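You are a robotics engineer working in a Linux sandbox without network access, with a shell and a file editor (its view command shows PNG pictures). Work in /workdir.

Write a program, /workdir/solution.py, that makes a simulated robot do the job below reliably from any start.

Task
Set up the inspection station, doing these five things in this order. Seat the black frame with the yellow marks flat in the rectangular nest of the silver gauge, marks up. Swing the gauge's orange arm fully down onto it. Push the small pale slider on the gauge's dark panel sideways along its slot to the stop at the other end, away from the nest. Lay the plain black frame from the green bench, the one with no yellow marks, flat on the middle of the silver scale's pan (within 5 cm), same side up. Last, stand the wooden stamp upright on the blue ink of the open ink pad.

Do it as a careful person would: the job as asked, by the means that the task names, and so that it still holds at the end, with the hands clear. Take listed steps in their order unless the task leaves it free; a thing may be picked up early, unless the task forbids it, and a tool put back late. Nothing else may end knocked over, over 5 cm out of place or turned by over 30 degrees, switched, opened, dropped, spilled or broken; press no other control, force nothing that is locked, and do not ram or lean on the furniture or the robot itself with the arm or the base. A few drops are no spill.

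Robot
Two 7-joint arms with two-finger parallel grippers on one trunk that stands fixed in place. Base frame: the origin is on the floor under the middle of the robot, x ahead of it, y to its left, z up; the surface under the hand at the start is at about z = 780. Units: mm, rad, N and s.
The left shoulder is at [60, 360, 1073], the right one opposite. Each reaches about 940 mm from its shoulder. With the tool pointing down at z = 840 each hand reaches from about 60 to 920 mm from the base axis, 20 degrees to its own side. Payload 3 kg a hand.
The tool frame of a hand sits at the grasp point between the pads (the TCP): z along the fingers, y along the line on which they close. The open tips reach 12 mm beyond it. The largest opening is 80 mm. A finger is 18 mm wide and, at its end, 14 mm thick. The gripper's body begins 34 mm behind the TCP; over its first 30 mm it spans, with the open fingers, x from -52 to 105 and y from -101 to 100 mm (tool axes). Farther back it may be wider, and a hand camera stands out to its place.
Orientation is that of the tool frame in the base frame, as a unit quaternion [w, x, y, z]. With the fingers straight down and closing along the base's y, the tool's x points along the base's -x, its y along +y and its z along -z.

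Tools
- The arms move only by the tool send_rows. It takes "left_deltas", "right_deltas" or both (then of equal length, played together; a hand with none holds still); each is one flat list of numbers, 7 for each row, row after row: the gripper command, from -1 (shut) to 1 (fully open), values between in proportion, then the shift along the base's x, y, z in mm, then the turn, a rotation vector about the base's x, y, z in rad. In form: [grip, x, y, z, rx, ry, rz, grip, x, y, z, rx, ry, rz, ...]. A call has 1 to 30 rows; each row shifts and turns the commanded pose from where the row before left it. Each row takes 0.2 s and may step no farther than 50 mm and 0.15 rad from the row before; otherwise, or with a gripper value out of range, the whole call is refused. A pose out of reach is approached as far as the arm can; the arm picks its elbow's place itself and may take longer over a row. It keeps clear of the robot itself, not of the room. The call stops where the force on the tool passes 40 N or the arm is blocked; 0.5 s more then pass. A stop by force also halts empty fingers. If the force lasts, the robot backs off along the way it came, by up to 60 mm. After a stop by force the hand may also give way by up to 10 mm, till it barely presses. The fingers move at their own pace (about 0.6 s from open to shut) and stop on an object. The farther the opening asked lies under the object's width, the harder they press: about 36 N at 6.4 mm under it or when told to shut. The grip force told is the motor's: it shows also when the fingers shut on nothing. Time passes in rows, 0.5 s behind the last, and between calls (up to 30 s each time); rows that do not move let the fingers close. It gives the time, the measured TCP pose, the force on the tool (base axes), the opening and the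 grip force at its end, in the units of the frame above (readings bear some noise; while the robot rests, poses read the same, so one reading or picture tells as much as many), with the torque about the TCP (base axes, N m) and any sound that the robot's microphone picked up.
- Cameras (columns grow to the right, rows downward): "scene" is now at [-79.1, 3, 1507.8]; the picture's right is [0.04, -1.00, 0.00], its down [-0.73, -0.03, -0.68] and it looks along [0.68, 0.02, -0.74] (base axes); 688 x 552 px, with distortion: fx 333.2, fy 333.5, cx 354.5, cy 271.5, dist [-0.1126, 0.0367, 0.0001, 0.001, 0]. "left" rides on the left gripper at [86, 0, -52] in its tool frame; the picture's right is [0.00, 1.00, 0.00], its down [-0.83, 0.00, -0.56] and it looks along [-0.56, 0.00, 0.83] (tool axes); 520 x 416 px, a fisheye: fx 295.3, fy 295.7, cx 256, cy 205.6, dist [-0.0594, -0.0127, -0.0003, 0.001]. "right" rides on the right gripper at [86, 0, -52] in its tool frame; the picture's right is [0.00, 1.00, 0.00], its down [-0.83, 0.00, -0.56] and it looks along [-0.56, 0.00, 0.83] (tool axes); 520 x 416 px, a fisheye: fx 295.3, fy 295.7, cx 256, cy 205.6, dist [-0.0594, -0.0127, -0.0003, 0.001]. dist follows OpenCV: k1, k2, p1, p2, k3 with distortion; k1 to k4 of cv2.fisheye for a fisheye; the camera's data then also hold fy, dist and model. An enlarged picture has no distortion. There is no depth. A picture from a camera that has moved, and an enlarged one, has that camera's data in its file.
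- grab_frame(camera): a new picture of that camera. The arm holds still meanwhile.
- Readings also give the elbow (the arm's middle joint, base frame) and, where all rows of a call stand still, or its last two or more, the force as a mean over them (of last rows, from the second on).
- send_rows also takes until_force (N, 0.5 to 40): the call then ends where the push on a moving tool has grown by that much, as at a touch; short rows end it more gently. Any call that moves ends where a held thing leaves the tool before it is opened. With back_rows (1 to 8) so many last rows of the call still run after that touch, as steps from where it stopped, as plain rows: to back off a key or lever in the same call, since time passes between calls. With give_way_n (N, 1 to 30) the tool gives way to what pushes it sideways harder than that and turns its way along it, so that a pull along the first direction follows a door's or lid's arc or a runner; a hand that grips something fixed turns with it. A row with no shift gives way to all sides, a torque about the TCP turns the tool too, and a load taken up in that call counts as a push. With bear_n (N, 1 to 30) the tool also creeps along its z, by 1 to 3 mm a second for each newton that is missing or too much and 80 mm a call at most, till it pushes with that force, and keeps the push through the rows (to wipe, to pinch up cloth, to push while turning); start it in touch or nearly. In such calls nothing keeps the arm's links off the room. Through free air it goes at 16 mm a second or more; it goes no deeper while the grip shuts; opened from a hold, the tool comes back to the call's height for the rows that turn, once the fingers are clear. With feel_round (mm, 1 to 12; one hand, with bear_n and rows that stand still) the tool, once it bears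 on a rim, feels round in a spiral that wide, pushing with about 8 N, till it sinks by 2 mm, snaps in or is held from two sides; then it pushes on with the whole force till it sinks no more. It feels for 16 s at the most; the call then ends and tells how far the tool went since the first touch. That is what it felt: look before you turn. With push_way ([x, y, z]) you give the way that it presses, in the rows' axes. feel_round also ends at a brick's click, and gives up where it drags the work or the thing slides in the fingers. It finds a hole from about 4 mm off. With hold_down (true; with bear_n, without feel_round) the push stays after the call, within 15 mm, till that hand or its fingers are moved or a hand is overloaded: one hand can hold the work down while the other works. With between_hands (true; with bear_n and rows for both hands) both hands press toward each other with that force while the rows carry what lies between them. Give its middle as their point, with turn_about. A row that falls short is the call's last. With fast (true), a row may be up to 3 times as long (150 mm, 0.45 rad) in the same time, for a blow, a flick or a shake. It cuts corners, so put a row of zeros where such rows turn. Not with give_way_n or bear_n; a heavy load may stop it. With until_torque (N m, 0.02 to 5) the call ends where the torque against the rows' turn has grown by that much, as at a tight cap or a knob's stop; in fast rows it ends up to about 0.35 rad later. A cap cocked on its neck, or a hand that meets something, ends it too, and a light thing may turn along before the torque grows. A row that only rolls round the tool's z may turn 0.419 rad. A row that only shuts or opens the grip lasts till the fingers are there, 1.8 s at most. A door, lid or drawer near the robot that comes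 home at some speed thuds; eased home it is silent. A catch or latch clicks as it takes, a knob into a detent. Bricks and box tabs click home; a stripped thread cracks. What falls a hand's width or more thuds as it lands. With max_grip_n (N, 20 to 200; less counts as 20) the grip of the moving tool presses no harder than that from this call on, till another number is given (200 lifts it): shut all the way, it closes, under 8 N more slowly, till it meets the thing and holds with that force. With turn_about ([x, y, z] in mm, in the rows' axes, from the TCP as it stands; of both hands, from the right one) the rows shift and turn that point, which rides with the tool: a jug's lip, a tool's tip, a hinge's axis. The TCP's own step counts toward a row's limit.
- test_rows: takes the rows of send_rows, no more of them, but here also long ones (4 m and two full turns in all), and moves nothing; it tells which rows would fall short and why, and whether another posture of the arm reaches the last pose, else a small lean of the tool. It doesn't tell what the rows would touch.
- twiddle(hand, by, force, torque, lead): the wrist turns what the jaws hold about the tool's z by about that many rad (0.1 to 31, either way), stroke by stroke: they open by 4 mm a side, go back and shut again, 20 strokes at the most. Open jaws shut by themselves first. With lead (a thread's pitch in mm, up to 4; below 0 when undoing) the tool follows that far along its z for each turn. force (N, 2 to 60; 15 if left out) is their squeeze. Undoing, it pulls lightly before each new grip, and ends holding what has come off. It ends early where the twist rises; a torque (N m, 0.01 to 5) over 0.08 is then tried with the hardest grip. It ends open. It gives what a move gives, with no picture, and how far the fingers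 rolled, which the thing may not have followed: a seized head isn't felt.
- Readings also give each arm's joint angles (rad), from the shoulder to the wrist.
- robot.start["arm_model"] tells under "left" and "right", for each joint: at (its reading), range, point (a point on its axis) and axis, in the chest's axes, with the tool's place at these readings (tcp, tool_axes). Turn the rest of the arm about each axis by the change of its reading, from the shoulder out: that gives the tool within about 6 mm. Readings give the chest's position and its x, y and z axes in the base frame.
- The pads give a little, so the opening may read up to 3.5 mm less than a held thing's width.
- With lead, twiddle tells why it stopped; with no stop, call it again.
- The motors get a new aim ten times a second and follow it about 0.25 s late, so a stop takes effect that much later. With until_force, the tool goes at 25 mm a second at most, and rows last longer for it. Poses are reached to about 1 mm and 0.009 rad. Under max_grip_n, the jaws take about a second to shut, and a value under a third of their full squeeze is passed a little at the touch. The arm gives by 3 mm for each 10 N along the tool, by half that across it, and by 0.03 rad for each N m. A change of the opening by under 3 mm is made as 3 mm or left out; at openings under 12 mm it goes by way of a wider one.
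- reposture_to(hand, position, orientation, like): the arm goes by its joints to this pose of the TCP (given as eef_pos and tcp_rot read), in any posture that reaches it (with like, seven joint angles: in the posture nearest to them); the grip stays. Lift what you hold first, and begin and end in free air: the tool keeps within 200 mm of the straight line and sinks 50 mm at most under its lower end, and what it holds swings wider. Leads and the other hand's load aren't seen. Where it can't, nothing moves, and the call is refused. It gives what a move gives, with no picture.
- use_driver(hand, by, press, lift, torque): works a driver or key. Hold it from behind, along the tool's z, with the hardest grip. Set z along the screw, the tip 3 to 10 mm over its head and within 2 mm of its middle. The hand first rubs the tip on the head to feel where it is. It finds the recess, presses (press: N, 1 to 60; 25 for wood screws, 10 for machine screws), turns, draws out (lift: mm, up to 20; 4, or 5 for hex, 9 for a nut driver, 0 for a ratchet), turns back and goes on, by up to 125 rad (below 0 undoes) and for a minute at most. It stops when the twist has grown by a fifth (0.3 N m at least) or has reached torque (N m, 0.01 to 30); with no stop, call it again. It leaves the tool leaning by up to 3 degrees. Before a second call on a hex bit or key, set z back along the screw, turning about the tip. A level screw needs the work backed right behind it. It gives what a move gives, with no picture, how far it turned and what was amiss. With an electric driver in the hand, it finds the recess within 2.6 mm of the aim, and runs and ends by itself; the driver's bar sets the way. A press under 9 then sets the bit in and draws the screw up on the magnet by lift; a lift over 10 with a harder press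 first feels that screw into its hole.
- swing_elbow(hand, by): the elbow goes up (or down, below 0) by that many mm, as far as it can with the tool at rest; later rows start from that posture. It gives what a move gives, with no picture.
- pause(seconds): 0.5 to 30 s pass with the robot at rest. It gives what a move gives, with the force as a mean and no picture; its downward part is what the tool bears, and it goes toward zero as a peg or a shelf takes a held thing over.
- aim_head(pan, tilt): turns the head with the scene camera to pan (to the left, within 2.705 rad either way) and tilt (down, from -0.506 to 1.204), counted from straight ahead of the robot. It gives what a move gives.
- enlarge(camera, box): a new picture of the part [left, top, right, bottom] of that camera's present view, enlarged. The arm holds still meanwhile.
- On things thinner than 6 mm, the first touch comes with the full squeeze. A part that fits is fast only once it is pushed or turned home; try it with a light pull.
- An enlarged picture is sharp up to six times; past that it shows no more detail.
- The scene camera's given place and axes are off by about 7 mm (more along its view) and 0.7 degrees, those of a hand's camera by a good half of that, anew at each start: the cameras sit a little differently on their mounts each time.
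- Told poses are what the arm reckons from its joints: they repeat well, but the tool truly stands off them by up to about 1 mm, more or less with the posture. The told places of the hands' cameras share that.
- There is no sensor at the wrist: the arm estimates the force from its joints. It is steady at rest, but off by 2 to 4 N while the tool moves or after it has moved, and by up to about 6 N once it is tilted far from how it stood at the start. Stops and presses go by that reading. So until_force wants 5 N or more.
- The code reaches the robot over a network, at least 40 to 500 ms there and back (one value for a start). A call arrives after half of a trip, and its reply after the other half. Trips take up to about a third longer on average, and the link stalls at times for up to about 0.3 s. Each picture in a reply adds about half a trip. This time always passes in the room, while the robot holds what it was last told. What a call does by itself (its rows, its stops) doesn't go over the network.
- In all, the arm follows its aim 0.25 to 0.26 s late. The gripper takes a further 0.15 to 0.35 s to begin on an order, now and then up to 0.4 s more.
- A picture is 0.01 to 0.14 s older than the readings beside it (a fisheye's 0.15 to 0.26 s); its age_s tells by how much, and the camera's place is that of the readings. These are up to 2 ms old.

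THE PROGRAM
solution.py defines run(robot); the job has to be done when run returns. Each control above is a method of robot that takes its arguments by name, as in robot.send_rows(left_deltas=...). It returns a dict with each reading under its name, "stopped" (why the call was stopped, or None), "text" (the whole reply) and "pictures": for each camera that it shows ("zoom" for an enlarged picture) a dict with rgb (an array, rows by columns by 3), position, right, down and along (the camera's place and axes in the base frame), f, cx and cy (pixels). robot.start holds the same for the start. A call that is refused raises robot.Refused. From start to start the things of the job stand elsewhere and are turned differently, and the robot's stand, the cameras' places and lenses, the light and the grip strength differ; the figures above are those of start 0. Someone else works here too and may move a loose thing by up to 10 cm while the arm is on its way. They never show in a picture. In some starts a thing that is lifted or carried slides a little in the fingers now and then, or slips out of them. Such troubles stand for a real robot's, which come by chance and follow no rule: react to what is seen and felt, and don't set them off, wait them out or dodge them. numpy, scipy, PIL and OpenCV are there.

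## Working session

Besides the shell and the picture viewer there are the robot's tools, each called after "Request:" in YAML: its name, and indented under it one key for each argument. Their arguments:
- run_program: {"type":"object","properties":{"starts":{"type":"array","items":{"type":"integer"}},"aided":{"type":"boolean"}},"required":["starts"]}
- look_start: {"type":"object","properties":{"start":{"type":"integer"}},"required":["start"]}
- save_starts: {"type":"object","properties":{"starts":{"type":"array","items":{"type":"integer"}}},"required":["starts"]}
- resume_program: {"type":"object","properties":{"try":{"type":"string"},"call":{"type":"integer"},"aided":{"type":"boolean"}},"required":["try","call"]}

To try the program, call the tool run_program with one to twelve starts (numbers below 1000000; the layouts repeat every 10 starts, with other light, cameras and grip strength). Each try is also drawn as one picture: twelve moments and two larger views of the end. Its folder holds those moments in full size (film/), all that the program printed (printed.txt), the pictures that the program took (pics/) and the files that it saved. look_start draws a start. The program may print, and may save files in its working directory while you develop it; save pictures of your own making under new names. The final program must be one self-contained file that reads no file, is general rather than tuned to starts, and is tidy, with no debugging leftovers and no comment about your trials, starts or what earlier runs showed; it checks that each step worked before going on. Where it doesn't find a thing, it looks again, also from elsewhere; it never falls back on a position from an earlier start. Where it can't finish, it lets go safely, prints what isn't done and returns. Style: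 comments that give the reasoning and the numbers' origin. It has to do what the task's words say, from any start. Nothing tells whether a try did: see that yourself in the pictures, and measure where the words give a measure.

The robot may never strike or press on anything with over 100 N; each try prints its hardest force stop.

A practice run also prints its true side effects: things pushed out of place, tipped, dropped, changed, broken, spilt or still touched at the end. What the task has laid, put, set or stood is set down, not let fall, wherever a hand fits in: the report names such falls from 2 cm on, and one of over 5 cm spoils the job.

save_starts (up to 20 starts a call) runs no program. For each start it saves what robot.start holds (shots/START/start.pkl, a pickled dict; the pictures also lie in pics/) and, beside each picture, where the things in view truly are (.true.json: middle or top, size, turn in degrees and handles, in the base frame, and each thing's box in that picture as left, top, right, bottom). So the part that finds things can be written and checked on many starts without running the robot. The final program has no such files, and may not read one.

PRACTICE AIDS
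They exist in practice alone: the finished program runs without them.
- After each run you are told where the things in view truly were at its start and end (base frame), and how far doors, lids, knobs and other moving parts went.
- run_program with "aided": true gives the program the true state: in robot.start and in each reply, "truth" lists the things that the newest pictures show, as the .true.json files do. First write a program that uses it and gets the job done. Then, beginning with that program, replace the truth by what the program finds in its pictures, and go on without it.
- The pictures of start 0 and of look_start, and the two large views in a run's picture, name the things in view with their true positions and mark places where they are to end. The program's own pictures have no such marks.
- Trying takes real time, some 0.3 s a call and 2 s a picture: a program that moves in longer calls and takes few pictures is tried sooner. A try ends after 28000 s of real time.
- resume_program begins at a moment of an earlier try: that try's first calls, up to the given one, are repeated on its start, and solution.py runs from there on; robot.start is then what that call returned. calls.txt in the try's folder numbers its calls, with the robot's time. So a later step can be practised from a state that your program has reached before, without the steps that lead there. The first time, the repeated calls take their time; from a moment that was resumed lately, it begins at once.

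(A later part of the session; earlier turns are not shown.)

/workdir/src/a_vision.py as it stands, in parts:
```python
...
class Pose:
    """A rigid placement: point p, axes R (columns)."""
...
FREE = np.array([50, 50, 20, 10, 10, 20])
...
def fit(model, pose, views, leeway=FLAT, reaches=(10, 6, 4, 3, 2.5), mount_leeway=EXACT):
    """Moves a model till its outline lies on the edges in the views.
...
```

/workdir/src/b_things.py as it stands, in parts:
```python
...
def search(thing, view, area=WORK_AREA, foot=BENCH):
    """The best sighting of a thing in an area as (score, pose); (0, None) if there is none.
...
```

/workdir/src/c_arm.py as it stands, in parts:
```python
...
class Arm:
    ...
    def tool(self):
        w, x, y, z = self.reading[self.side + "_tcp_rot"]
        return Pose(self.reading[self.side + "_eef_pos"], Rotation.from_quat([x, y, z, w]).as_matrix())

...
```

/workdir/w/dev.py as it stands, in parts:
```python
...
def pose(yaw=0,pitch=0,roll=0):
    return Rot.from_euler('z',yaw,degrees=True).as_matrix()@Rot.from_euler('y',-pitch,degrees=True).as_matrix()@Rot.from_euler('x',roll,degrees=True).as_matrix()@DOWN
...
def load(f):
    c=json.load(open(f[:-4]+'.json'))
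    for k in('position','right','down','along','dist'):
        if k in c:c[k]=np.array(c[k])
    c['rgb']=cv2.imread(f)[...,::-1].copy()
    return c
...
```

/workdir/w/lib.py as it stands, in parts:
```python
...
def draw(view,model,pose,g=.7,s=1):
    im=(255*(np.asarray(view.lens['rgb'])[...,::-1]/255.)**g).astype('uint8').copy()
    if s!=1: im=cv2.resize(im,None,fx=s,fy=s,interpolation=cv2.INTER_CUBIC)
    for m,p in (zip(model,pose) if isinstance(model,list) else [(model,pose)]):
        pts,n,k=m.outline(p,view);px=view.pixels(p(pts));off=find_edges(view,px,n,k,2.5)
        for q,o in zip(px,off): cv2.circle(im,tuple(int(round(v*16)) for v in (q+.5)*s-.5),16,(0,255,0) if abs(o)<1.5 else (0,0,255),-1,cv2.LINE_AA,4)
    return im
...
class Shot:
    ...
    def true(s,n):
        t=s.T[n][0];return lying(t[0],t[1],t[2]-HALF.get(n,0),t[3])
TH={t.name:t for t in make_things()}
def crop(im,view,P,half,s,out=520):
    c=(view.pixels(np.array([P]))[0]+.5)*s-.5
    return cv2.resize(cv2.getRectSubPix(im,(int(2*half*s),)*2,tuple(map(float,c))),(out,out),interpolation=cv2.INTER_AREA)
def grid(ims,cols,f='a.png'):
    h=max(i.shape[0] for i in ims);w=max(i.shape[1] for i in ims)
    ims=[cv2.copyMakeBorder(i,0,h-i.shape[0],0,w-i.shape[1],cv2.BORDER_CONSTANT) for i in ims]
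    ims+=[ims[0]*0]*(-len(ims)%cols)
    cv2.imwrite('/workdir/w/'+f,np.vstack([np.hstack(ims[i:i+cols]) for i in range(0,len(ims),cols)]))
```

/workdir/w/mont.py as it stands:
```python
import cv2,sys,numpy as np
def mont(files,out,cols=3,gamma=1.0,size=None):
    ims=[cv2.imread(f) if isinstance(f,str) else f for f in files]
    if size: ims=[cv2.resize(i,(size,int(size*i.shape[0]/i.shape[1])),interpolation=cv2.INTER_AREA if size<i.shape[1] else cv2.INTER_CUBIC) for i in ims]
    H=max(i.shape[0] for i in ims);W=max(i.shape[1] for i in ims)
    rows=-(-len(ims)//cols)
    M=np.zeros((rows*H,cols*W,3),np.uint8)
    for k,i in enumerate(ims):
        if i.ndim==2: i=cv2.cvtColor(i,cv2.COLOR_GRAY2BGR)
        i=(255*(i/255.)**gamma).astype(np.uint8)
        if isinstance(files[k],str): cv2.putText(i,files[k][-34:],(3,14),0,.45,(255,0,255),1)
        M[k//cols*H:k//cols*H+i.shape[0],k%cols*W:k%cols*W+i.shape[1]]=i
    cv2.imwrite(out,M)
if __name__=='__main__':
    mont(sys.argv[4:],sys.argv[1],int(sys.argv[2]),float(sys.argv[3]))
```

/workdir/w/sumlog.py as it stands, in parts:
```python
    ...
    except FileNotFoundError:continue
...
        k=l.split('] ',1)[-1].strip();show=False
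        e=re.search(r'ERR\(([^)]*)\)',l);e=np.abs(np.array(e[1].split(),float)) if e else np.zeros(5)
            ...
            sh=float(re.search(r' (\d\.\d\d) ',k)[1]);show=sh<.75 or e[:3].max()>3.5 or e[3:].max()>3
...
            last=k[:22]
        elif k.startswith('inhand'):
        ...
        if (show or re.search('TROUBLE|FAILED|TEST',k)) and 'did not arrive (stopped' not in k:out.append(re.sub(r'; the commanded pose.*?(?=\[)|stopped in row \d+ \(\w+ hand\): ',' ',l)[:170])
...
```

```bash
cd /workdir; python3 w/sumlog.py
```

```text
== 008_start1 All five steps are done.
   [59s #23] pick TROUBLE the marked frame has moved
   [64s #25] recover -> None
   [72s #30]   measure marked frame 0.06 (586.5 -136.3 780.0 178.9 0.0) ERR(76.5 30.7 0.0 -3.1 0.0)
   [120s #54] flat False (781.4 -109.8 798.6 -89.9 2.7)
   [163s #77] flat False (781.2 -109.9 798.1 -89.9 3.2)
   [241s #108]   rows right {'until_force': 10} None [769.2, -114.7, 852.9] F [7.0, -1.4, 6.7] w 22.0 {'heard': 'thud'}
   [373s #166]   measure ink pad 0.68 (381.6 -0.0 780.0 7.7 0.0) ERR(-0.4 -0.0 0.0 -0.3 0.0)
    cal(0.0 0.7 -0.0) | marked 5 right (7.0 | marked 5 right (7.0 | marked 43 right (7.0 | marked 43 right (7.0 | lever 85.1 85.0 | lever -0.3 -0.2 | slider -0.0 0.0 | slider 18.6 18.0 | plain 11 right (7.0 | stamp 2 right (0.0 | [397s #179] END real 487
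== 008_start2 Not done: stand the stamp on the ink.
   [121s #51]   rows left {'until_force': 10} None [769.6, 84.6, 851.8] F [4.7, -3.6, 8.0] w 22.1 {'heard': 'thud'}
   [215s #88]   rows right {} stopped in row 12 (right hand): the held thing left the tool; the commanded pose is now the measured one [367.7, -100.0, 872.9] F [1.1, -0.9, -1.2] w 0.0 {}
   [215s #88] put TROUBLE the right arm did not arrive (stopped in row 12 (right hand): the held thing left the tool; the commanded pose is now the measured one)
   [219s #90] recover -> None
   [228s #95]   measure plain frame 0.19 (422.5 -155.8 780.0 -116.0 0.0) ERR(39.5 -20.8 0.0 8.0 0.0)
   [301s #135]   rows right {} stopped in row 8 (right hand): the held thing left the tool; the commanded pose is now the measured one [304.0, 37.0, 896.6] F [0.4, -1.4, -0.7] w 0.0 {}
   [301s #135] put TROUBLE the right arm did not arrive (stopped in row 8 (right hand): the held thing left the tool; the commanded pose is now the measured one)
   [305s #137] recover -> None
   [319s #143]   measure stamp 0.00 (302.8 35.5 780.0 49.8 0.0) ERR(56.8 -23.5 23.0 -26.2 -89.0)
   [319s #143]   spot FAILED stamp
   [322s #145]   spot FAILED stamp
   [328s #147]   spot FAILED stamp
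   [360s #168]   measure stamp 0.54 (270.5 51.6 786.4 76.1 5.4) ERR(21.1 -6.0 29.2 0.1 -83.6)
   [360s #168]   spot FAILED stamp
   [363s #170]   measure stamp 0.68 (270.0 52.4 780.0 76.3 0.0) ERR(24.0 -6.6 23.0 0.3 -89.0)
   [363s #170]   measure stamp 0.68 (269.9 52.2 780.0 76.5 0.0) ERR(23.9 -6.8 23.0 0.5 -89.0)
   [376s #175]   measure stamp 0.43 (269.1 51.0 780.0 76.3 0.0) ERR(23.1 -8.0 23.0 0.3 -89.0)
   [376s #175] pick TROUBLE the stamp has moved
   [380s #177] recover -> None
   [394s #183]   measure stamp 0.52 (270.4 51.7 783.7 76.7 4.5) ERR(21.5 -6.3 26.6 0.7 -84.5)
   [394s #183]   spot FAILED stamp
   [398s #185]   measure stamp 0.68 (269.8 52.6 780.0 76.4 0.0) ERR(23.8 -6.4 23.0 0.4 -89.0)
   [411s #190]   measure stamp 0.39 (269.9 54.1 780.0 76.1 0.0) ERR(23.9 -4.9 23.0 0.1 -89.0)
   [411s #190] pick TROUBLE the stamp has moved
   [415s #192] recover -> None
   [430s #198]   measure stamp 0.55 (270.4 52.4 786.9 76.2 4.8) ERR(21.5 -5.2 29.8 0.2 -84.2)
   [430s #198]   spot FAILED stamp
   [433s #200]   measure stamp 0.60 (270.5 51.6 782.0 76.3 4.2) ERR(21.8 -6.5 24.9 0.3 -84.8)
   [433s #200]   spot FAILED stamp
   [439s #202]   measure stamp 0.51 (269.5 53.1 780.0 76.5 0.0) ERR(23.5 -5.9 23.0 0.5 -89.0)
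   [439s #202]   spot FAILED stamp
   [472s #223]   measure stamp 0.57 (270.7 51.6 785.9 76.5 5.0) ERR(21.7 -5.9 28.8 0.5 -84.0)
   [472s #223]   spot FAILED stamp
   [475s #225]   measure stamp 0.67 (269.7 52.4 780.0 76.4 0.0) ERR(23.7 -6.6 23.0 0.4 -89.0)
   [475s #225]   measure stamp 0.68 (269.6 52.4 780.0 76.5 0.0) ERR(23.6 -6.6 23.0 0.5 -89.0)
   [488s #230]   measure stamp 0.38 (269.8 54.1 780.0 75.7 0.0) ERR(23.8 -4.9 23.0 -0.3 -89.0)
   [488s #230] pick TROUBLE the stamp has moved
   [492s #232] recover -> None
   [506s #238]   measure stamp 0.56 (270.8 51.7 785.5 76.4 5.4) ERR(21.5 -5.6 28.3 0.4 -83.6)
   [506s #238]   spot FAILED stamp
   [510s #240]   measure stamp 0.65 (269.3 51.8 780.0 76.5 0.0) ERR(23.3 -7.2 23.0 0.5 -89.0)
   [510s #240]   spot FAILED stamp
   [516s #242]   measure stamp 0.49 (269.7 53.4 780.0 76.7 0.0) ERR(23.7 -5.6 23.0 0.7 -89.0)
   [516s #242]   spot FAILED stamp
   [548s #263]   measure stamp 0.49 (271.0 51.3 785.0 76.2 5.3) ERR(21.9 -6.0 27.9 0.2 -83.7)
   [548s #263]   spot FAILED stamp
   [552s #265]   measure stamp 0.68 (269.5 51.9 780.0 76.5 0.0) ERR(23.5 -7.1 23.0 0.5 -89.0)
   [565s #270]   measure stamp 0.42 (268.8 51.1 780.0 75.5 0.0) ERR(22.8 -7.9 23.0 -0.5 -89.0)
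   [565s #270] pick TROUBLE the stamp has moved
   [569s #272] recover -> None
   [583s #278]   measure stamp 0.56 (270.8 52.2 784.3 76.4 5.0) ERR(21.6 -5.8 27.2 0.4 -84.0)
   [583s #278]   spot FAILED stamp
   [587s #280]   measure stamp 0.68 (269.7 52.8 780.0 76.8 0.0) ERR(23.7 -6.2 23.0 0.8 -89.0)
   [600s #285]   measure stamp 0.43 (269.1 51.1 780.0 75.9 0.0) ERR(23.1 -7.9 23.0 -0.1 -89.0)
   [600s #285] pick TROUBLE the stamp has moved
   [604s #287] recover -> None
   [618s #293]   measure stamp 0.55 (270.8 52.0 785.5 76.5 5.1) ERR(21.6 -5.5 28.3 0.5 -83.9)
   [618s #293]   spot FAILED stamp
   [622s #295]   measure stamp 0.67 (269.7 51.8 780.0 76.7 0.0) ERR(23.7 -7.2 23.0 0.7 -89.0)
   [622s #295]   measure stamp 0.65 (269.6 51.7 780.0 76.7 0.0) ERR(23.6 -7.3 23.0 0.7 -89.0)
   [635s #300]   measure stamp 0.44 (269.1 50.7 780.0 76.6 0.0) ERR(23.1 -8.3 23.0 0.6 -89.0)
   [635s #300] pick TROUBLE the stamp has moved
   [638s #302] recover -> None
    cal(0.1 0.1) | marked 5 left (7.0 | lever 84.5 85.0 | lever 0.7 -0.2 | cal(0.1 0.3) | slider -0.6 0.0 | slider 18.5 18.0 | plain 23 right (-18.0 | plain 3 right (7.0 | stamp 16 right (0.0 | stamp 15 right (0.0 | stamp 15 right (0.0 | stamp 15 right (0.0 | stamp 15 right (0.0 | stamp 15 right (0.0 | stamp 15 right (0.0 | [646s #304] END real 723
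== 008_start3 All five steps are done.
   [40s #15]   measure marked frame 0.50 (447.8 -181.3 762.4 7.6 6.0) ERR(-9.6 4.0 -17.7 -1.4 6.0)
   [116s #46]   rows right {} None [770.2, -114.6, 854.3] F [6.5, 2.7, -0.7] w 22.1 {'heard': 'thud'}
   [164s #66]   measure plain frame 0.57 (364.0 -502.7 780.0 -5.5 0.0) ERR(-12.0 0.3 0.0 -0.5 0.0)
   [213s #92]   measure ink pad 0.40 (284.7 82.7 780.0 117.8 0.0) ERR(-8.3 -4.3 0.0 -0.2 0.0)
   [213s #92]   measure ink pad 0.73 (292.4 86.7 780.0 117.8 0.0) ERR(-0.6 -0.3 0.0 -0.2 0.0)
   [217s #94]   measure stamp 0.18 (268.0 -204.4 780.0 43.7 0.0) ERR(-14.0 13.6 0.0 -0.3 0.0)
    cal(0.1 0.6 -0.1) | marked 6 right (7.0 | lever 85.0 85.0 | lever -1.0 -0.2 | slider 0.1 0.0 | slider 18.3 18.0 | plain 6 right (7.0 | cal(0.6 -0.5 -0.1) | stamp 4 left (0.0 | [284s #126] END real 329
== 008_start4 Not done: stand the stamp on the ink.
   [50s #23] pick TROUBLE the marked frame has moved
   [55s #25] recover -> None
   [63s #30]   measure marked frame 0.06 (520.4 -141.3 780.0 -164.8 0.0) ERR(79.4 -5.3 0.0 3.2 0.0)
   [135s #61]   rows right {} None [770.9, -116.0, 854.6] F [4.2, -1.0, -2.3] w 22.0 {'heard': 'thud'}
   [208s #93]   inhand 0.97 0.97 d (-2.6 -0.9 2.9 -0.0 1.7) at (836.4 -467.6 845.1 -91.5 2.2) ERR(0.1 1.7 4.1 -0.5 1.2) w 2.5
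   [256s #119] put TROUBLE the right arm did not arrive (out of reach)
   [264s #123] recover -> None
   [270s #126]   measure ink pad 0.73 (257.7 235.9 780.0 171.2 0.0) ERR(0.7 -0.1 0.0 0.2 0.0)
   [270s #126]   measure ink pad 0.74 (257.7 235.9 780.0 171.2 0.0) ERR(0.7 -0.1 0.0 0.2 0.0)
   [290s #138] put TROUBLE the right arm did not arrive (out of reach)
   [298s #142] recover -> None
   [325s #157] put TROUBLE the right arm did not arrive (out of reach)
   [333s #161] recover -> None
   [340s #164]   measure ink pad 0.73 (257.6 236.0 780.0 171.1 0.0) ERR(0.6 -0.0 0.0 0.1 0.0)
   [359s #176] put TROUBLE the right arm did not arrive (out of reach)
   [368s #180] recover -> None
   [394s #195] put TROUBLE the right arm did not arrive (out of reach)
   [403s #199] recover -> None
   [429s #214] put TROUBLE the right arm did not arrive (out of reach)
   [437s #218] recover -> None
   [464s #233] put TROUBLE the right arm did not arrive (out of reach)
   [473s #237] recover -> None
    cal(0.3 0.1 -0.1) | marked 4 right (7.0 | marked 4 right (7.0 | lever 85.2 85.0 | lever 0.0 -0.2 | slider -0.1 0.0 | slider 18.9 18.0 | plain 20 right (-18.0 | stamp 2 right (0.0 | stamp 2 right (0.0 | stamp 2 right (0.0 | stamp 2 right (0.0 | stamp 2 right (0.0 | stamp 2 right (0.0 | stamp 2 right (0.0 | [480s #239] END real 554
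== 008_start5 Not done: stand the stamp on the ink.
   [62s #25]   rows left {} stopped in row 5 (left hand): the held thing left the tool; the commanded pose is now the measured one [589.7, -45.9, 834.2] F [-0.4, -0.6, -0.3] w 0.0 {}
   [62s #25] put TROUBLE the left arm did not arrive (stopped in row 5 (left hand): the held thing left the tool; the commanded pose is now the measured one)
   [67s #27] recover -> None
   [105s #43]   rows left {} stopped in row 14 (left hand): the held thing left the tool; the commanded pose is now the measured one [710.4, 83.2, 869.1] F [0.1, -0.9, -0.3] w 0.0 {}
   [105s #43] put TROUBLE the left arm did not arrive (stopped in row 14 (left hand): the held thing left the tool; the commanded pose is now the measured one)
   [109s #45] recover -> None
   [152s #57]   rows left {} None [769.2, 84.6, 854.5] F [6.4, 0.3, 2.5] w 22.1 {'heard': 'thud'}
   [261s #97]   inhand 0.98 0.98 d (1.4 0.2 3.5 0.6 2.1) at (836.6 -271.7 843.7 -89.3 1.3) ERR(1.0 -0.8 3.7 0.7 0.3) w 2.5
   [317s #124]   rows left {} stopped in row 17 (left hand): the held thing left the tool; the commanded pose is now the measured one [479.8, 116.6, 897.4] F [-0.9, -0.9, 0.5] w 20.0 {}
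   [317s #124] put TROUBLE the left arm did not arrive (stopped in row 17 (left hand): the held thing left the tool; the commanded pose is now the measured one)
   [328s #128] recover -> None
   [341s #133]   measure stamp 0.00 (398.4 -124.4 780.0 86.3 0.0) ERR(-139.6 -226.4 23.0 -42.7 -89.0)
   [341s #133]   spot FAILED stamp
   [345s #135]   spot FAILED stamp
   [351s #137]   spot FAILED stamp
   [367s #146]   measure stamp 0.38 (853.2 -471.9 780.0 176.0 0.0) ERR(315.2 -573.9 23.0 47.0 -89.0)
   [367s #146]   spot FAILED stamp
   [372s #148]   measure stamp 0.22 (859.8 -464.9 780.0 158.7 0.0) ERR(321.8 -566.9 23.0 29.7 -89.0)
   [372s #148]   spot FAILED stamp
   [380s #150]   measure stamp 0.32 (854.8 -471.5 780.0 165.0 0.0) ERR(316.8 -573.5 23.0 36.0 -89.0)
   [380s #150]   spot FAILED stamp
   [382s #151] recover -> None
   [405s #165]   measure stamp 0.17 (506.6 95.3 777.7 19.2 5.1) ERR(-33.1 -3.7 20.5 70.2 -83.9)
   [405s #165]   spot FAILED stamp
   [409s #167]   measure stamp 0.28 (524.1 111.3 780.0 8.9 0.0) ERR(-13.9 9.3 23.0 59.9 -89.0)
   [409s #167]   spot FAILED stamp
   [415s #169]   measure stamp 0.34 (523.7 102.4 780.0 21.9 0.0) ERR(-14.3 0.4 23.0 72.9 -89.0)
   [415s #169]   spot FAILED stamp
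   [431s #178]   measure stamp 0.30 (525.3 104.0 780.0 26.1 0.0) ERR(-12.7 2.0 23.0 77.1 -89.0)
   [431s #178]   spot FAILED stamp
   [436s #180]   spot FAILED stamp
   [442s #182]   measure stamp 0.56 (523.5 103.1 781.8 23.2 2.8) ERR(-14.4 3.0 24.7 74.2 -86.2)
   [442s #182]   spot FAILED stamp
   [444s #183] recover -> None
   [467s #197]   measure stamp 0.00 (515.4 107.7 780.0 21.7 0.0) ERR(-22.6 5.7 23.0 72.7 -89.0)
   [467s #197]   spot FAILED stamp
   [471s #199]   measure stamp 0.42 (524.6 111.2 780.0 24.4 0.0) ERR(-13.4 9.2 23.0 75.4 -89.0)
   [471s #199]   spot FAILED stamp
   [477s #201]   measure stamp 0.31 (525.0 102.6 780.0 22.4 0.0) ERR(-13.0 0.6 23.0 73.4 -89.0)
   [477s #201]   spot FAILED stamp
   [492s #210]   measure stamp 0.18 (854.6 -470.1 780.0 169.1 0.0) ERR(316.6 -572.1 23.0 40.1 -89.0)
   [492s #210]   spot FAILED stamp
   [498s #212]   measure stamp 0.21 (859.3 -465.3 780.0 160.1 0.0) ERR(321.3 -567.3 23.0 31.1 -89.0)
   [498s #212]   spot FAILED stamp
   [505s #214]   measure stamp 0.29 (855.4 -471.3 780.0 163.2 0.0) ERR(317.4 -573.3 23.0 34.2 -89.0)
   [505s #214]   spot FAILED stamp
   [507s #215] recover -> None
   [530s #229]   measure stamp 0.18 (519.2 116.2 780.0 21.1 0.0) ERR(-18.8 14.2 23.0 72.1 -89.0)
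   [530s #229]   spot FAILED stamp
   [534s #231]   measure stamp 0.28 (525.1 111.6 780.0 9.3 0.0) ERR(-12.9 9.6 23.0 60.3 -89.0)
   [534s #231]   spot FAILED stamp
   [540s #233]   measure stamp 0.30 (524.1 102.2 780.0 21.7 0.0) ERR(-13.9 0.2 23.0 72.7 -89.0)
   [540s #233]   spot FAILED stamp
   [556s #242]   measure stamp 0.34 (533.5 109.8 780.0 19.3 0.0) ERR(-4.5 7.8 23.0 70.3 -89.0)
   [556s #242]   spot FAILED stamp
   [561s #244]   spot FAILED stamp
   [567s #246]   measure stamp 0.39 (533.7 107.3 780.0 22.0 0.0) ERR(-4.3 5.3 23.0 73.0 -89.0)
   [567s #246]   spot FAILED stamp
   [569s #247] recover -> None
   [591s #259]   measure stamp 0.00 (949.7 89.8 780.0 -0.2 0.0) ERR(411.7 -12.2 23.0 50.8 -89.0)
   [591s #259]   spot FAILED stamp
   [598s #261]   spot FAILED stamp
   [608s #264]   spot FAILED stamp
   [626s #273]   measure stamp 0.00 (950.4 89.8 780.0 -0.2 0.0) ERR(412.4 -12.2 23.0 50.8 -89.0)
   [626s #273]   spot FAILED stamp
   [632s #275]   spot FAILED stamp
   [642s #278]   spot FAILED stamp
   [644s #279] recover -> None
   [665s #290]   measure stamp 0.36 (535.1 110.6 780.0 19.3 0.0) ERR(-2.9 8.6 23.0 70.3 -89.0)
   [665s #290]   spot FAILED stamp
   [670s #292]   measure stamp 0.28 (536.0 113.5 780.0 21.7 0.0) ERR(-2.0 11.5 23.0 72.7 -89.0)
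   [670s #292]   spot FAILED stamp
   [676s #294]   measure stamp 0.52 (537.4 107.7 773.5 21.9 6.6) ERR(-5.1 6.1 16.2 72.9 -82.4)
   [676s #294]   spot FAILED stamp
   [692s #303]   measure stamp 0.35 (532.0 109.2 780.0 19.9 0.0) ERR(-6.0 7.2 23.0 70.9 -89.0)
   [692s #303]   spot FAILED stamp
   [696s #305]   measure stamp 0.30 (535.9 113.4 780.0 21.6 0.0) ERR(-2.1 11.4 23.0 72.6 -89.0)
   [696s #305]   spot FAILED stamp
   [703s #307]   measure stamp 0.44 (533.9 107.6 780.0 22.3 0.0) ERR(-4.1 5.6 23.0 73.3 -89.0)
   [703s #307]   spot FAILED stamp
   [704s #308] recover -> None
    cal(-0.3 -0.1 -0.1) | marked 6 left (7.0 | marked 6 left (7.0 | lever 84.8 85.0 | lever 0.5 -0.2 | cal(-0.2 -0.5) | slider -0.6 0.0 | slider 18.2 18.0 | plain 16 right (7.0 | stamp 11 left (0.0 | [709s #309] END real 764
== 008_start6 All five steps are done.
   [46s #19]   measure marked frame 0.39 (448.0 60.4 780.0 91.6 0.0) ERR(12.0 -0.6 0.0 0.6 0.0)
   [266s #105]   measure ink pad 0.30 (393.1 395.4 780.0 98.7 0.0) ERR(19.1 2.4 0.0 0.7 0.0)
   [269s #107]   measure stamp 0.00 (367.9 214.8 780.0 56.4 0.0) ERR(22.9 3.8 0.0 -5.6 0.0)
   [291s #118]   measure ink pad 0.85 (374.5 389.1 780.0 98.8 0.0) ERR(0.5 -3.9 0.0 0.8 0.0)
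    cal(0.3 0.5 0.3) | marked 38 left (-41.0 | lever 84.7 85.0 | lever 0.5 -0.2 | cal(-1.8 0.1 0.5) | slider -0.8 0.0 | slider 18.2 18.0 | plain 12 right (7.0 | stamp 8 left (0.0 | [313s #131] END real 368
== 008_start7 All five steps are done.
   [43s #19]   measure marked frame 0.32 (402.4 -296.6 780.0 -91.8 0.0) ERR(-12.6 -0.6 0.0 0.2 0.0)
< truncated lines 199-231 >
... fall short: row 12 (row 12: the arm would meet the robot's body; short by 14.0 mm and 0.035 rad; another posture of the arm reaches the last pose)
   [218s #107] TEST right hand would fall short: row 21 (row 21: the arm would meet the other arm; short by 9.0 mm and 0.017 rad; another posture of the arm reaches the last pose)
   [218s #108] TEST right hand would fall short: row 18 (row 18: the arm would meet the other arm; short by 70.0 mm and 0.0 rad; another posture of the arm reaches the last pose)
   [218s #109] TEST right hand would fall short: row 18 (row 18: the arm would meet the other arm; short by 57.0 mm and 0.0 rad; another posture of the arm reaches the last pose)
   [218s #110] TEST right hand would fall short: row 21 (row 21: the arm would meet the other arm; short by 57.0 mm and 0.0 rad; another posture of the arm reaches the last pose)
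   [218s #110] plan TROUBLE no hand can take the stamp to the ink pad
   [222s #112] recover -> None
   [229s #117] TEST right hand would fall short: row 15 (row 15: the arm would meet the robot's body; short by 13.0 mm and 0.017 rad; another posture of the arm reaches the last pose)
   [229s #118] TEST right hand would fall short: row 20 (row 20: the arm would meet the robot's body; short by 13.0 mm and 0.017 rad; another posture of the arm reaches the last pose)
   [229s #119] TEST right hand would fall short: row 17 (row 17: the arm would meet the robot's body; short by 13.0 mm and 0.017 rad; another posture of the arm reaches the last pose)
   [229s #120] TEST right hand would fall short: row 21 (row 21: the arm would meet the other arm; short by 58.0 mm and 0.0 rad; another posture of the arm reaches the last pose)
   [229s #121] TEST right hand would fall short: row 18 (row 18: the arm would meet the robot's body; short by 13.0 mm and 0.017 rad; another posture of the arm reaches the last pose)
   [229s #122] TEST right hand would fall short: row 21 (row 21: the arm would meet the other arm; short by 54.0 mm and 0.0 rad; another posture of the arm reaches the last pose)
   [229s #123] TEST right hand would fall short: row 13 (row 13: the arm would meet the robot's body; short by 11.0 mm and 0.017 rad; another posture of the arm reaches the last pose)
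   [229s #124] TEST right hand would fall short: row 13 (row 13: the arm would meet the robot's body; short by 13.0 mm and 0.017 rad; another posture of the arm reaches the last pose)
   [229s #125] TEST right hand would fall short: row 22 (row 22: the arm would meet the robot's body; short by 13.0 mm and 0.017 rad; another posture of the arm reaches the last pose)
   [229s #126] TEST right hand would fall short: row 19 (row 19: the arm would meet the other arm; short by 68.0 mm and 0.0 rad; another posture of the arm reaches the last pose)
   [229s #127] TEST right hand would fall short: row 19 (row 19: the arm would meet the other arm; short by 57.0 mm and 0.0 rad; another posture of the arm reaches the last pose)
   [229s #128] TEST right hand would fall short: row 22 (row 22: the arm would meet the other arm; short by 58.0 mm and 0.0 rad; another posture of the arm reaches the last pose)
   [229s #128] plan TROUBLE no hand can take the stamp to the ink pad
   [233s #130] recover -> None
   [240s #135] TEST right hand would fall short: row 15 (row 15: the arm would meet the robot's body; short by 11.0 mm and 0.017 rad; another posture of the arm reaches the last pose)
   [240s #136] TEST right hand would fall short: row 20 (row 20: the arm would meet the robot's body; short by 13.0 mm and 0.017 rad; another posture of the arm reaches the last pose)
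   [240s #137] TEST right hand would fall short: row 17 (row 17: the arm would meet the robot's body; short by 13.0 mm and 0.017 rad; another posture of the arm reaches the last pose)
   [240s #138] TEST right hand would fall short: row 21 (row 21: the arm would meet the other arm; short by 58.0 mm and 0.0 rad; another posture of the arm reaches the last pose)
   [240s #139] TEST right hand would fall short: row 18 (row 18: the arm would meet the robot's body; short by 13.0 mm and 0.017 rad; another posture of the arm reaches the last pose)
   [240s #140] TEST right hand would fall short: row 21 (row 21: the arm would meet the other arm; short by 54.0 mm and 0.0 rad; another posture of the arm reaches the last pose)
   [240s #141] TEST right hand would fall short: row 13 (row 13: the arm would meet the robot's body; short by 11.0 mm and 0.017 rad; another posture of the arm reaches the last pose)
   [240s #142] TEST right hand would fall short: row 13 (row 13: the arm would meet the robot's body; short by 13.0 mm and 0.017 rad; another posture of the arm reaches the last pose)
   [240s #143] TEST right hand would fall short: row 22 (row 22: the arm would meet the robot's body; short by 11.0 mm and 0.017 rad; another posture of the arm reaches the last pose)
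   [240s #144] TEST right hand would fall short: row 19 (row 19: the arm would meet the other arm; short by 68.0 mm and 0.0 rad; another posture of the arm reaches the last pose)
   [240s #145] TEST right hand would fall short: row 19 (row 19: the arm would meet the other arm; short by 56.0 mm and 0.0 rad; another posture of the arm reaches the last pose)
   [240s #146] TEST right hand would fall short: row 22 (row 22: the arm would meet the other arm; short by 58.0 mm and 0.0 rad; another posture of the arm reaches the last pose)
   [240s #146] plan TROUBLE no hand can take the stamp to the ink pad
   [245s #148] recover -> None
   [251s #153] TEST right hand would fall short: row 15 (row 15: the arm would meet the robot's body; short by 13.0 mm and 0.017 rad; another posture of the arm reaches the last pose)
   [251s #154] TEST right hand would fall short: row 20 (row 20: the arm would meet the robot's body; short by 13.0 mm and 0.017 rad; another posture of the arm reaches the last pose)
   [251s #155] TEST right hand would fall short: row 17 (row 17: the arm would meet the robot's body; short by 13.0 mm and 0.017 rad; another posture of the arm reaches the last pose)
   [251s #156] TEST right hand would fall short: row 21 (row 21: the arm would meet the other arm; short by 55.0 mm and 0.0 rad; another posture of the arm reaches the last pose)
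   [251s #157] TEST right hand would fall short: row 18 (row 18: the arm would meet the robot's body; short by 13.0 mm and 0.017 rad; another posture of the arm reaches the last pose)
   [251s #158] TEST right hand would fall short: row 21 (row 21: the arm would meet the other arm; short by 52.0 mm and 0.0 rad; another posture of the arm reaches the last pose)
   [251s #159] TEST right hand would fall short: row 13 (row 13: the arm would meet the robot's body; short by 11.0 mm and 0.017 rad; another posture of the arm reaches the last pose)
   [251s #160] TEST right hand would fall short: row 13 (row 13: the arm would meet the robot's body; short by 13.0 mm and 0.017 rad; another posture of the arm reaches the last pose)
   [251s #161] TEST right hand would fall short: row 22 (row 22: the arm would meet the robot's body; short by 11.0 mm and 0.017 rad; another posture of the arm reaches the last pose)
   [251s #162] TEST right hand would fall short: row 19 (row 19: the arm would meet the other arm; short by 68.0 mm and 0.0 rad; another posture of the arm reaches the last pose)
   [251s #163] TEST right hand would fall short: row 19 (row 19: the arm would meet the other arm; short by 55.0 mm and 0.0 rad; another posture of the arm reaches the last pose)
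   [251s #164] TEST right hand would fall short: row 22 (row 22: the arm would meet the other arm; short by 55.0 mm and 0.0 rad; another posture of the arm reaches the last pose)
   [251s #164] plan TROUBLE no hand can take the stamp to the ink pad
   [256s #166] recover -> None
   [262s #171] TEST right hand would fall short: row 15 (row 15: the arm would meet the robot's body; short by 11.0 mm and 0.017 rad; another posture of the arm reaches the last pose)
   [262s #172] TEST right hand would fall short: row 20 (row 20: the arm would meet the robot's body; short by 13.0 mm and 0.017 rad; another posture of the arm reaches the last pose)
   [262s #173] TEST right hand would fall short: row 17 (row 17: the arm would meet the robot's body; short by 13.0 mm and 0.017 rad; another posture of the arm reaches the last pose)
   [262s #174] TEST right hand would fall short: row 21 (row 21: the arm would meet the other arm; short by 57.0 mm and 0.0 rad; another posture of the arm reaches the last pose)
   [262s #175] TEST right hand would fall short: row 18 (row 18: the arm would meet the robot's body; short by 13.0 mm and 0.017 rad; another posture of the arm reaches the last pose)
   [262s #176] TEST right hand would fall short: row 21 (row 21: the arm would meet the other arm; short by 52.0 mm and 0.0 rad; another posture of the arm reaches the last pose)
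   [262s #177] TEST right hand would fall short: row 13 (row 13: the arm would meet the robot's body; short by 13.0 mm and 0.017 rad; another posture of the arm reaches the last pose)
   [262s #178] TEST right hand would fall short: row 13 (row 13: the arm would meet the robot's body; short by 11.0 mm and 0.017 rad; another posture of the arm reaches the last pose)
   [262s #179] TEST right hand would fall short: row 22 (row 22: the arm would meet the robot's body; short by 11.0 mm and 0.017 rad; another posture of the arm reaches the last pose)
   [262s #180] TEST right hand would fall short: row 19 (row 19: the arm would meet the other arm; short by 70.0 mm and 0.0 rad; another posture of the arm reaches the last pose)
   [262s #181] TEST right hand would fall short: row 19 (row 19: the arm would meet the other arm; short by 55.0 mm and 0.0 rad; another posture of the arm reaches the last pose)
   [262s #182] TEST right hand would fall short: row 22 (row 22: the arm would meet the other arm; short by 57.0 mm and 0.0 rad; another posture of the arm reaches the last pose)
   [262s #182] plan TROUBLE no hand can take the stamp to the ink pad
   [267s #184] recover -> None
   [273s #189] TEST right hand would fall short: row 15 (row 15: the arm would meet the robot's body; short by 13.0 mm and 0.017 rad; another posture of the arm reaches the last pose)
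   [273s #190] TEST right hand would fall short: row 20 (row 20: the arm would meet the robot's body; short by 13.0 mm and 0.017 rad; another posture of the arm reaches the last pose)
   [273s #191] TEST right hand would fall short: row 17 (row 17: the arm would meet the robot's body; short by 13.0 mm and 0.017 rad; another posture of the arm reaches the last pose)
   [273s #192] TEST right hand would fall short: row 21 (row 21: the arm would meet the other arm; short by 55.0 mm and 0.0 rad; another posture of the arm reaches the last pose)
   [273s #193] TEST right hand would fall short: row 18 (row 18: the arm would meet the robot's body; short by 13.0 mm and 0.017 rad; another posture of the arm reaches the last pose)
   [273s #194] TEST right hand would fall short: row 21 (row 21: the arm would meet the other arm; short by 51.0 mm and 0.0 rad; another posture of the arm reaches the last pose)
   [273s #195] TEST right hand would fall short: row 13 (row 13: the arm would meet the robot's body; short by 13.0 mm and 0.017 rad; another posture of the arm reaches the last pose)
   [273s #196] TEST right hand would fall short: row 13 (row 13: the arm would meet the robot's body; short by 13.0 mm and 0.017 rad; another posture of the arm reaches the last pose)
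   [273s #197] TEST right hand would fall short: row 22 (row 22: the arm would meet the robot's body; short by 11.0 mm and 0.017 rad; another posture of the arm reaches the last pose)
   [273s #198] TEST right hand would fall short: row 19 (row 19: the arm would meet the other arm; short by 68.0 mm and 0.0 rad; another posture of the arm reaches the last pose)
   [273s #199] TEST right hand would fall short: row 19 (row 19: the arm would meet the other arm; short by 54.0 mm and 0.0 rad; another posture of the arm reaches the last pose)
   [273s #200] TEST right hand would fall short: row 22 (row 22: the arm would meet the other arm; short by 55.0 mm and 0.0 rad; another posture of the arm reaches the last pose)
   [273s #200] plan TROUBLE no hand can take the stamp to the ink pad
   [278s #202] recover -> None
   [285s #207] TEST right hand would fall short: row 15 (row 15: the arm would meet the robot's body; short by 13.0 mm and 0.017 rad; another posture of the arm reaches the last pose)
   [285s #208] TEST right hand would fall short: row 20 (row 20: the arm would meet the robot's body; short by 11.0 mm and 0.017 rad; another posture of the arm reaches the last pose)
   [285s #209] TEST right hand would fall short: row 17 (row 17: the arm would meet the robot's body; short by 13.0 mm and 0.017 rad; another posture of the arm reaches the last pose)
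   [285s #210] TEST right hand would fall short: row 21 (row 21: the arm would meet the other arm; short by 55.0 mm and 0.0 rad; another posture of the arm reaches the last pose)
   [285s #211] TEST right hand would fall short: row 18 (row 18: the arm would meet the robot's body; short by 13.0 mm and 0.017 rad; another posture of the arm reaches the last pose)
   [285s #212] TEST right hand would fall short: row 21 (row 21: the arm would meet the other arm; short by 52.0 mm and 0.0 rad; another posture of the arm reaches the last pose)
   [285s #213] TEST right hand would fall short: row 13 (row 13: the arm would meet the robot's body; short by 13.0 mm and 0.017 rad; another posture of the arm reaches the last pose)
   [285s #214] TEST right hand would fall short: row 13 (row 13: the arm would meet the robot's body; short by 13.0 mm and 0.017 rad; another posture of the arm reaches the last pose)
   [285s #215] TEST right hand would fall short: row 22 (row 22: the arm would meet the robot's body; short by 11.0 mm and 0.017 rad; another posture of the arm reaches the last pose)
   [285s #216] TEST right hand would fall short: row 19 (row 19: the arm would meet the other arm; short by 68.0 mm and 0.0 rad; another posture of the arm reaches the last pose)
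   [285s #217] TEST right hand would fall short: row 19 (row 19: the arm would meet the other arm; short by 55.0 mm and 0.0 rad; another posture of the arm reaches the last pose)
   [285s #218] TEST right hand would fall short: row 22 (row 22: the arm would meet the other arm; short by 57.0 mm and 0.0 rad; another posture of the arm reaches the last pose)
   [285s #218] plan TROUBLE no hand can take the stamp to the ink pad
   [289s #220] recover -> None
    cal(-0.2 -0.0 0.3) | marked 5 right (7.0 | lever 84.6 85.0 | lever -1.0 -0.2 | slider -0.5 0.0 | slider 18.2 18.0 | plain 17 right (-41.0 | TROUBLE no hand can | TROUBLE no hand can | TROUBLE no hand can | TROUBLE no hand can | TROUBLE no hand can | TROUBLE no hand can | TROUBLE no hand can | [293s #221] END real 380
```

```bash
cd /workdir
python3 - <<'E'
p='w/sumlog.py';s=open(p).read()
s=s.replace("last=None;brief=[];prevd=None","last=None;brief=[];out=[];CAP=int(sys.argv[2]) if len(sys.argv)>2 else 8")
s=s.replace("    for l in L:\n","    for l,nx in zip(L,L[1:]+['']):\n")
s=s.replace("            if last==k[:22]:show=False\n","            if nx.split(']')[0]==l.split(']')[0] and 'measure' in nx:show=False\n")
s=s.replace("if show or re.search('TROUBLE|FAILED|TEST|recover',k):print('  ',l[:210])","if (show or re.search('TROUBLE|FAILED|TEST',k)) and 'did not arrive (stopped' not in k:out.append(re.sub(r'; the commanded pose.*?(?=\\[)|stopped in row \\d+ \\(\\w+ hand\\): ',' ',l)[:170])")
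s=s.replace("    print('   ',' | '.join(brief))","    for l in out[:CAP]:print('  ',l)\n    print('   ',f'(+{len(out)-CAP})' if len(out)>CAP else '',' | '.join(brief)[:330])")
open(p,'w').write(s)
E
grep -E "TROUBLE|left the" runs/008_start7/log.txt | cut -c1-150; grep -A3 "left the tool; the commanded pose is now the measured one \[" runs/008_start7/log.txt | cut -c1-140 | tail -2
cd w; cat > t7.py <<'E'
from lib import *
ims=[]
for R,n,name,half in(('008_start1',166,'ink pad',90),('008_start4',126,'ink pad',90),('008_start3',92,'ink pad',90),('008_start6',118,'ink pad',150),('008_start2',168,'stamp',70),('008_start2',170,'stamp',70),('008_start5',167,'stamp',70),('008_start1',54,'marked frame',130)):
    s=Shot(R,n);v=s.view;T=s.true(name)
    if name=='stamp':T=Pose([*T.p[:2],790]);im=draw(v,[],[],s=3,g=.8)
    else:
        if name!='ink pad':v.screens.append((TH['gauge'].model,s.true('gauge')))
        else:v.screens.append((TH['stamp'].model,s.tool@Pose(*s.load[1:]) if s.load else s.true('stamp')))
        im=draw(v,TH[name].model,T,s=3,g=.7)
    ims.append(crop(im,v,T.p,half,3,400))
grid(ims,4)
q,sh,_=fit(TH[name].model,T,[v],FREE);print(q.p,q.tilt,sh)
E
python3 t7.py
```

```text
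[98s #51] pick TROUBLE the marked frame has moved
[128s #68]   rows right {} stopped in row 5 (right hand): the held thing left the tool; the commanded pose is now the measured one [709.9, -165.7, 885
[128s #68] put TROUBLE the right arm did not arrive (stopped in row 5 (right hand): the held thing left the tool; the commanded pose is now the measur
[132s #70] recover -> None
[138s #73]   measure gauge 0.92 (783.9 -158.6 780.0 0.2 0.0) ERR(-1.1 -0.6 0.0 0.2 0.0)
[ 781.76434501 -109.98624647  796.99094041] 1.4508897636176288 0.8306188925081434
```

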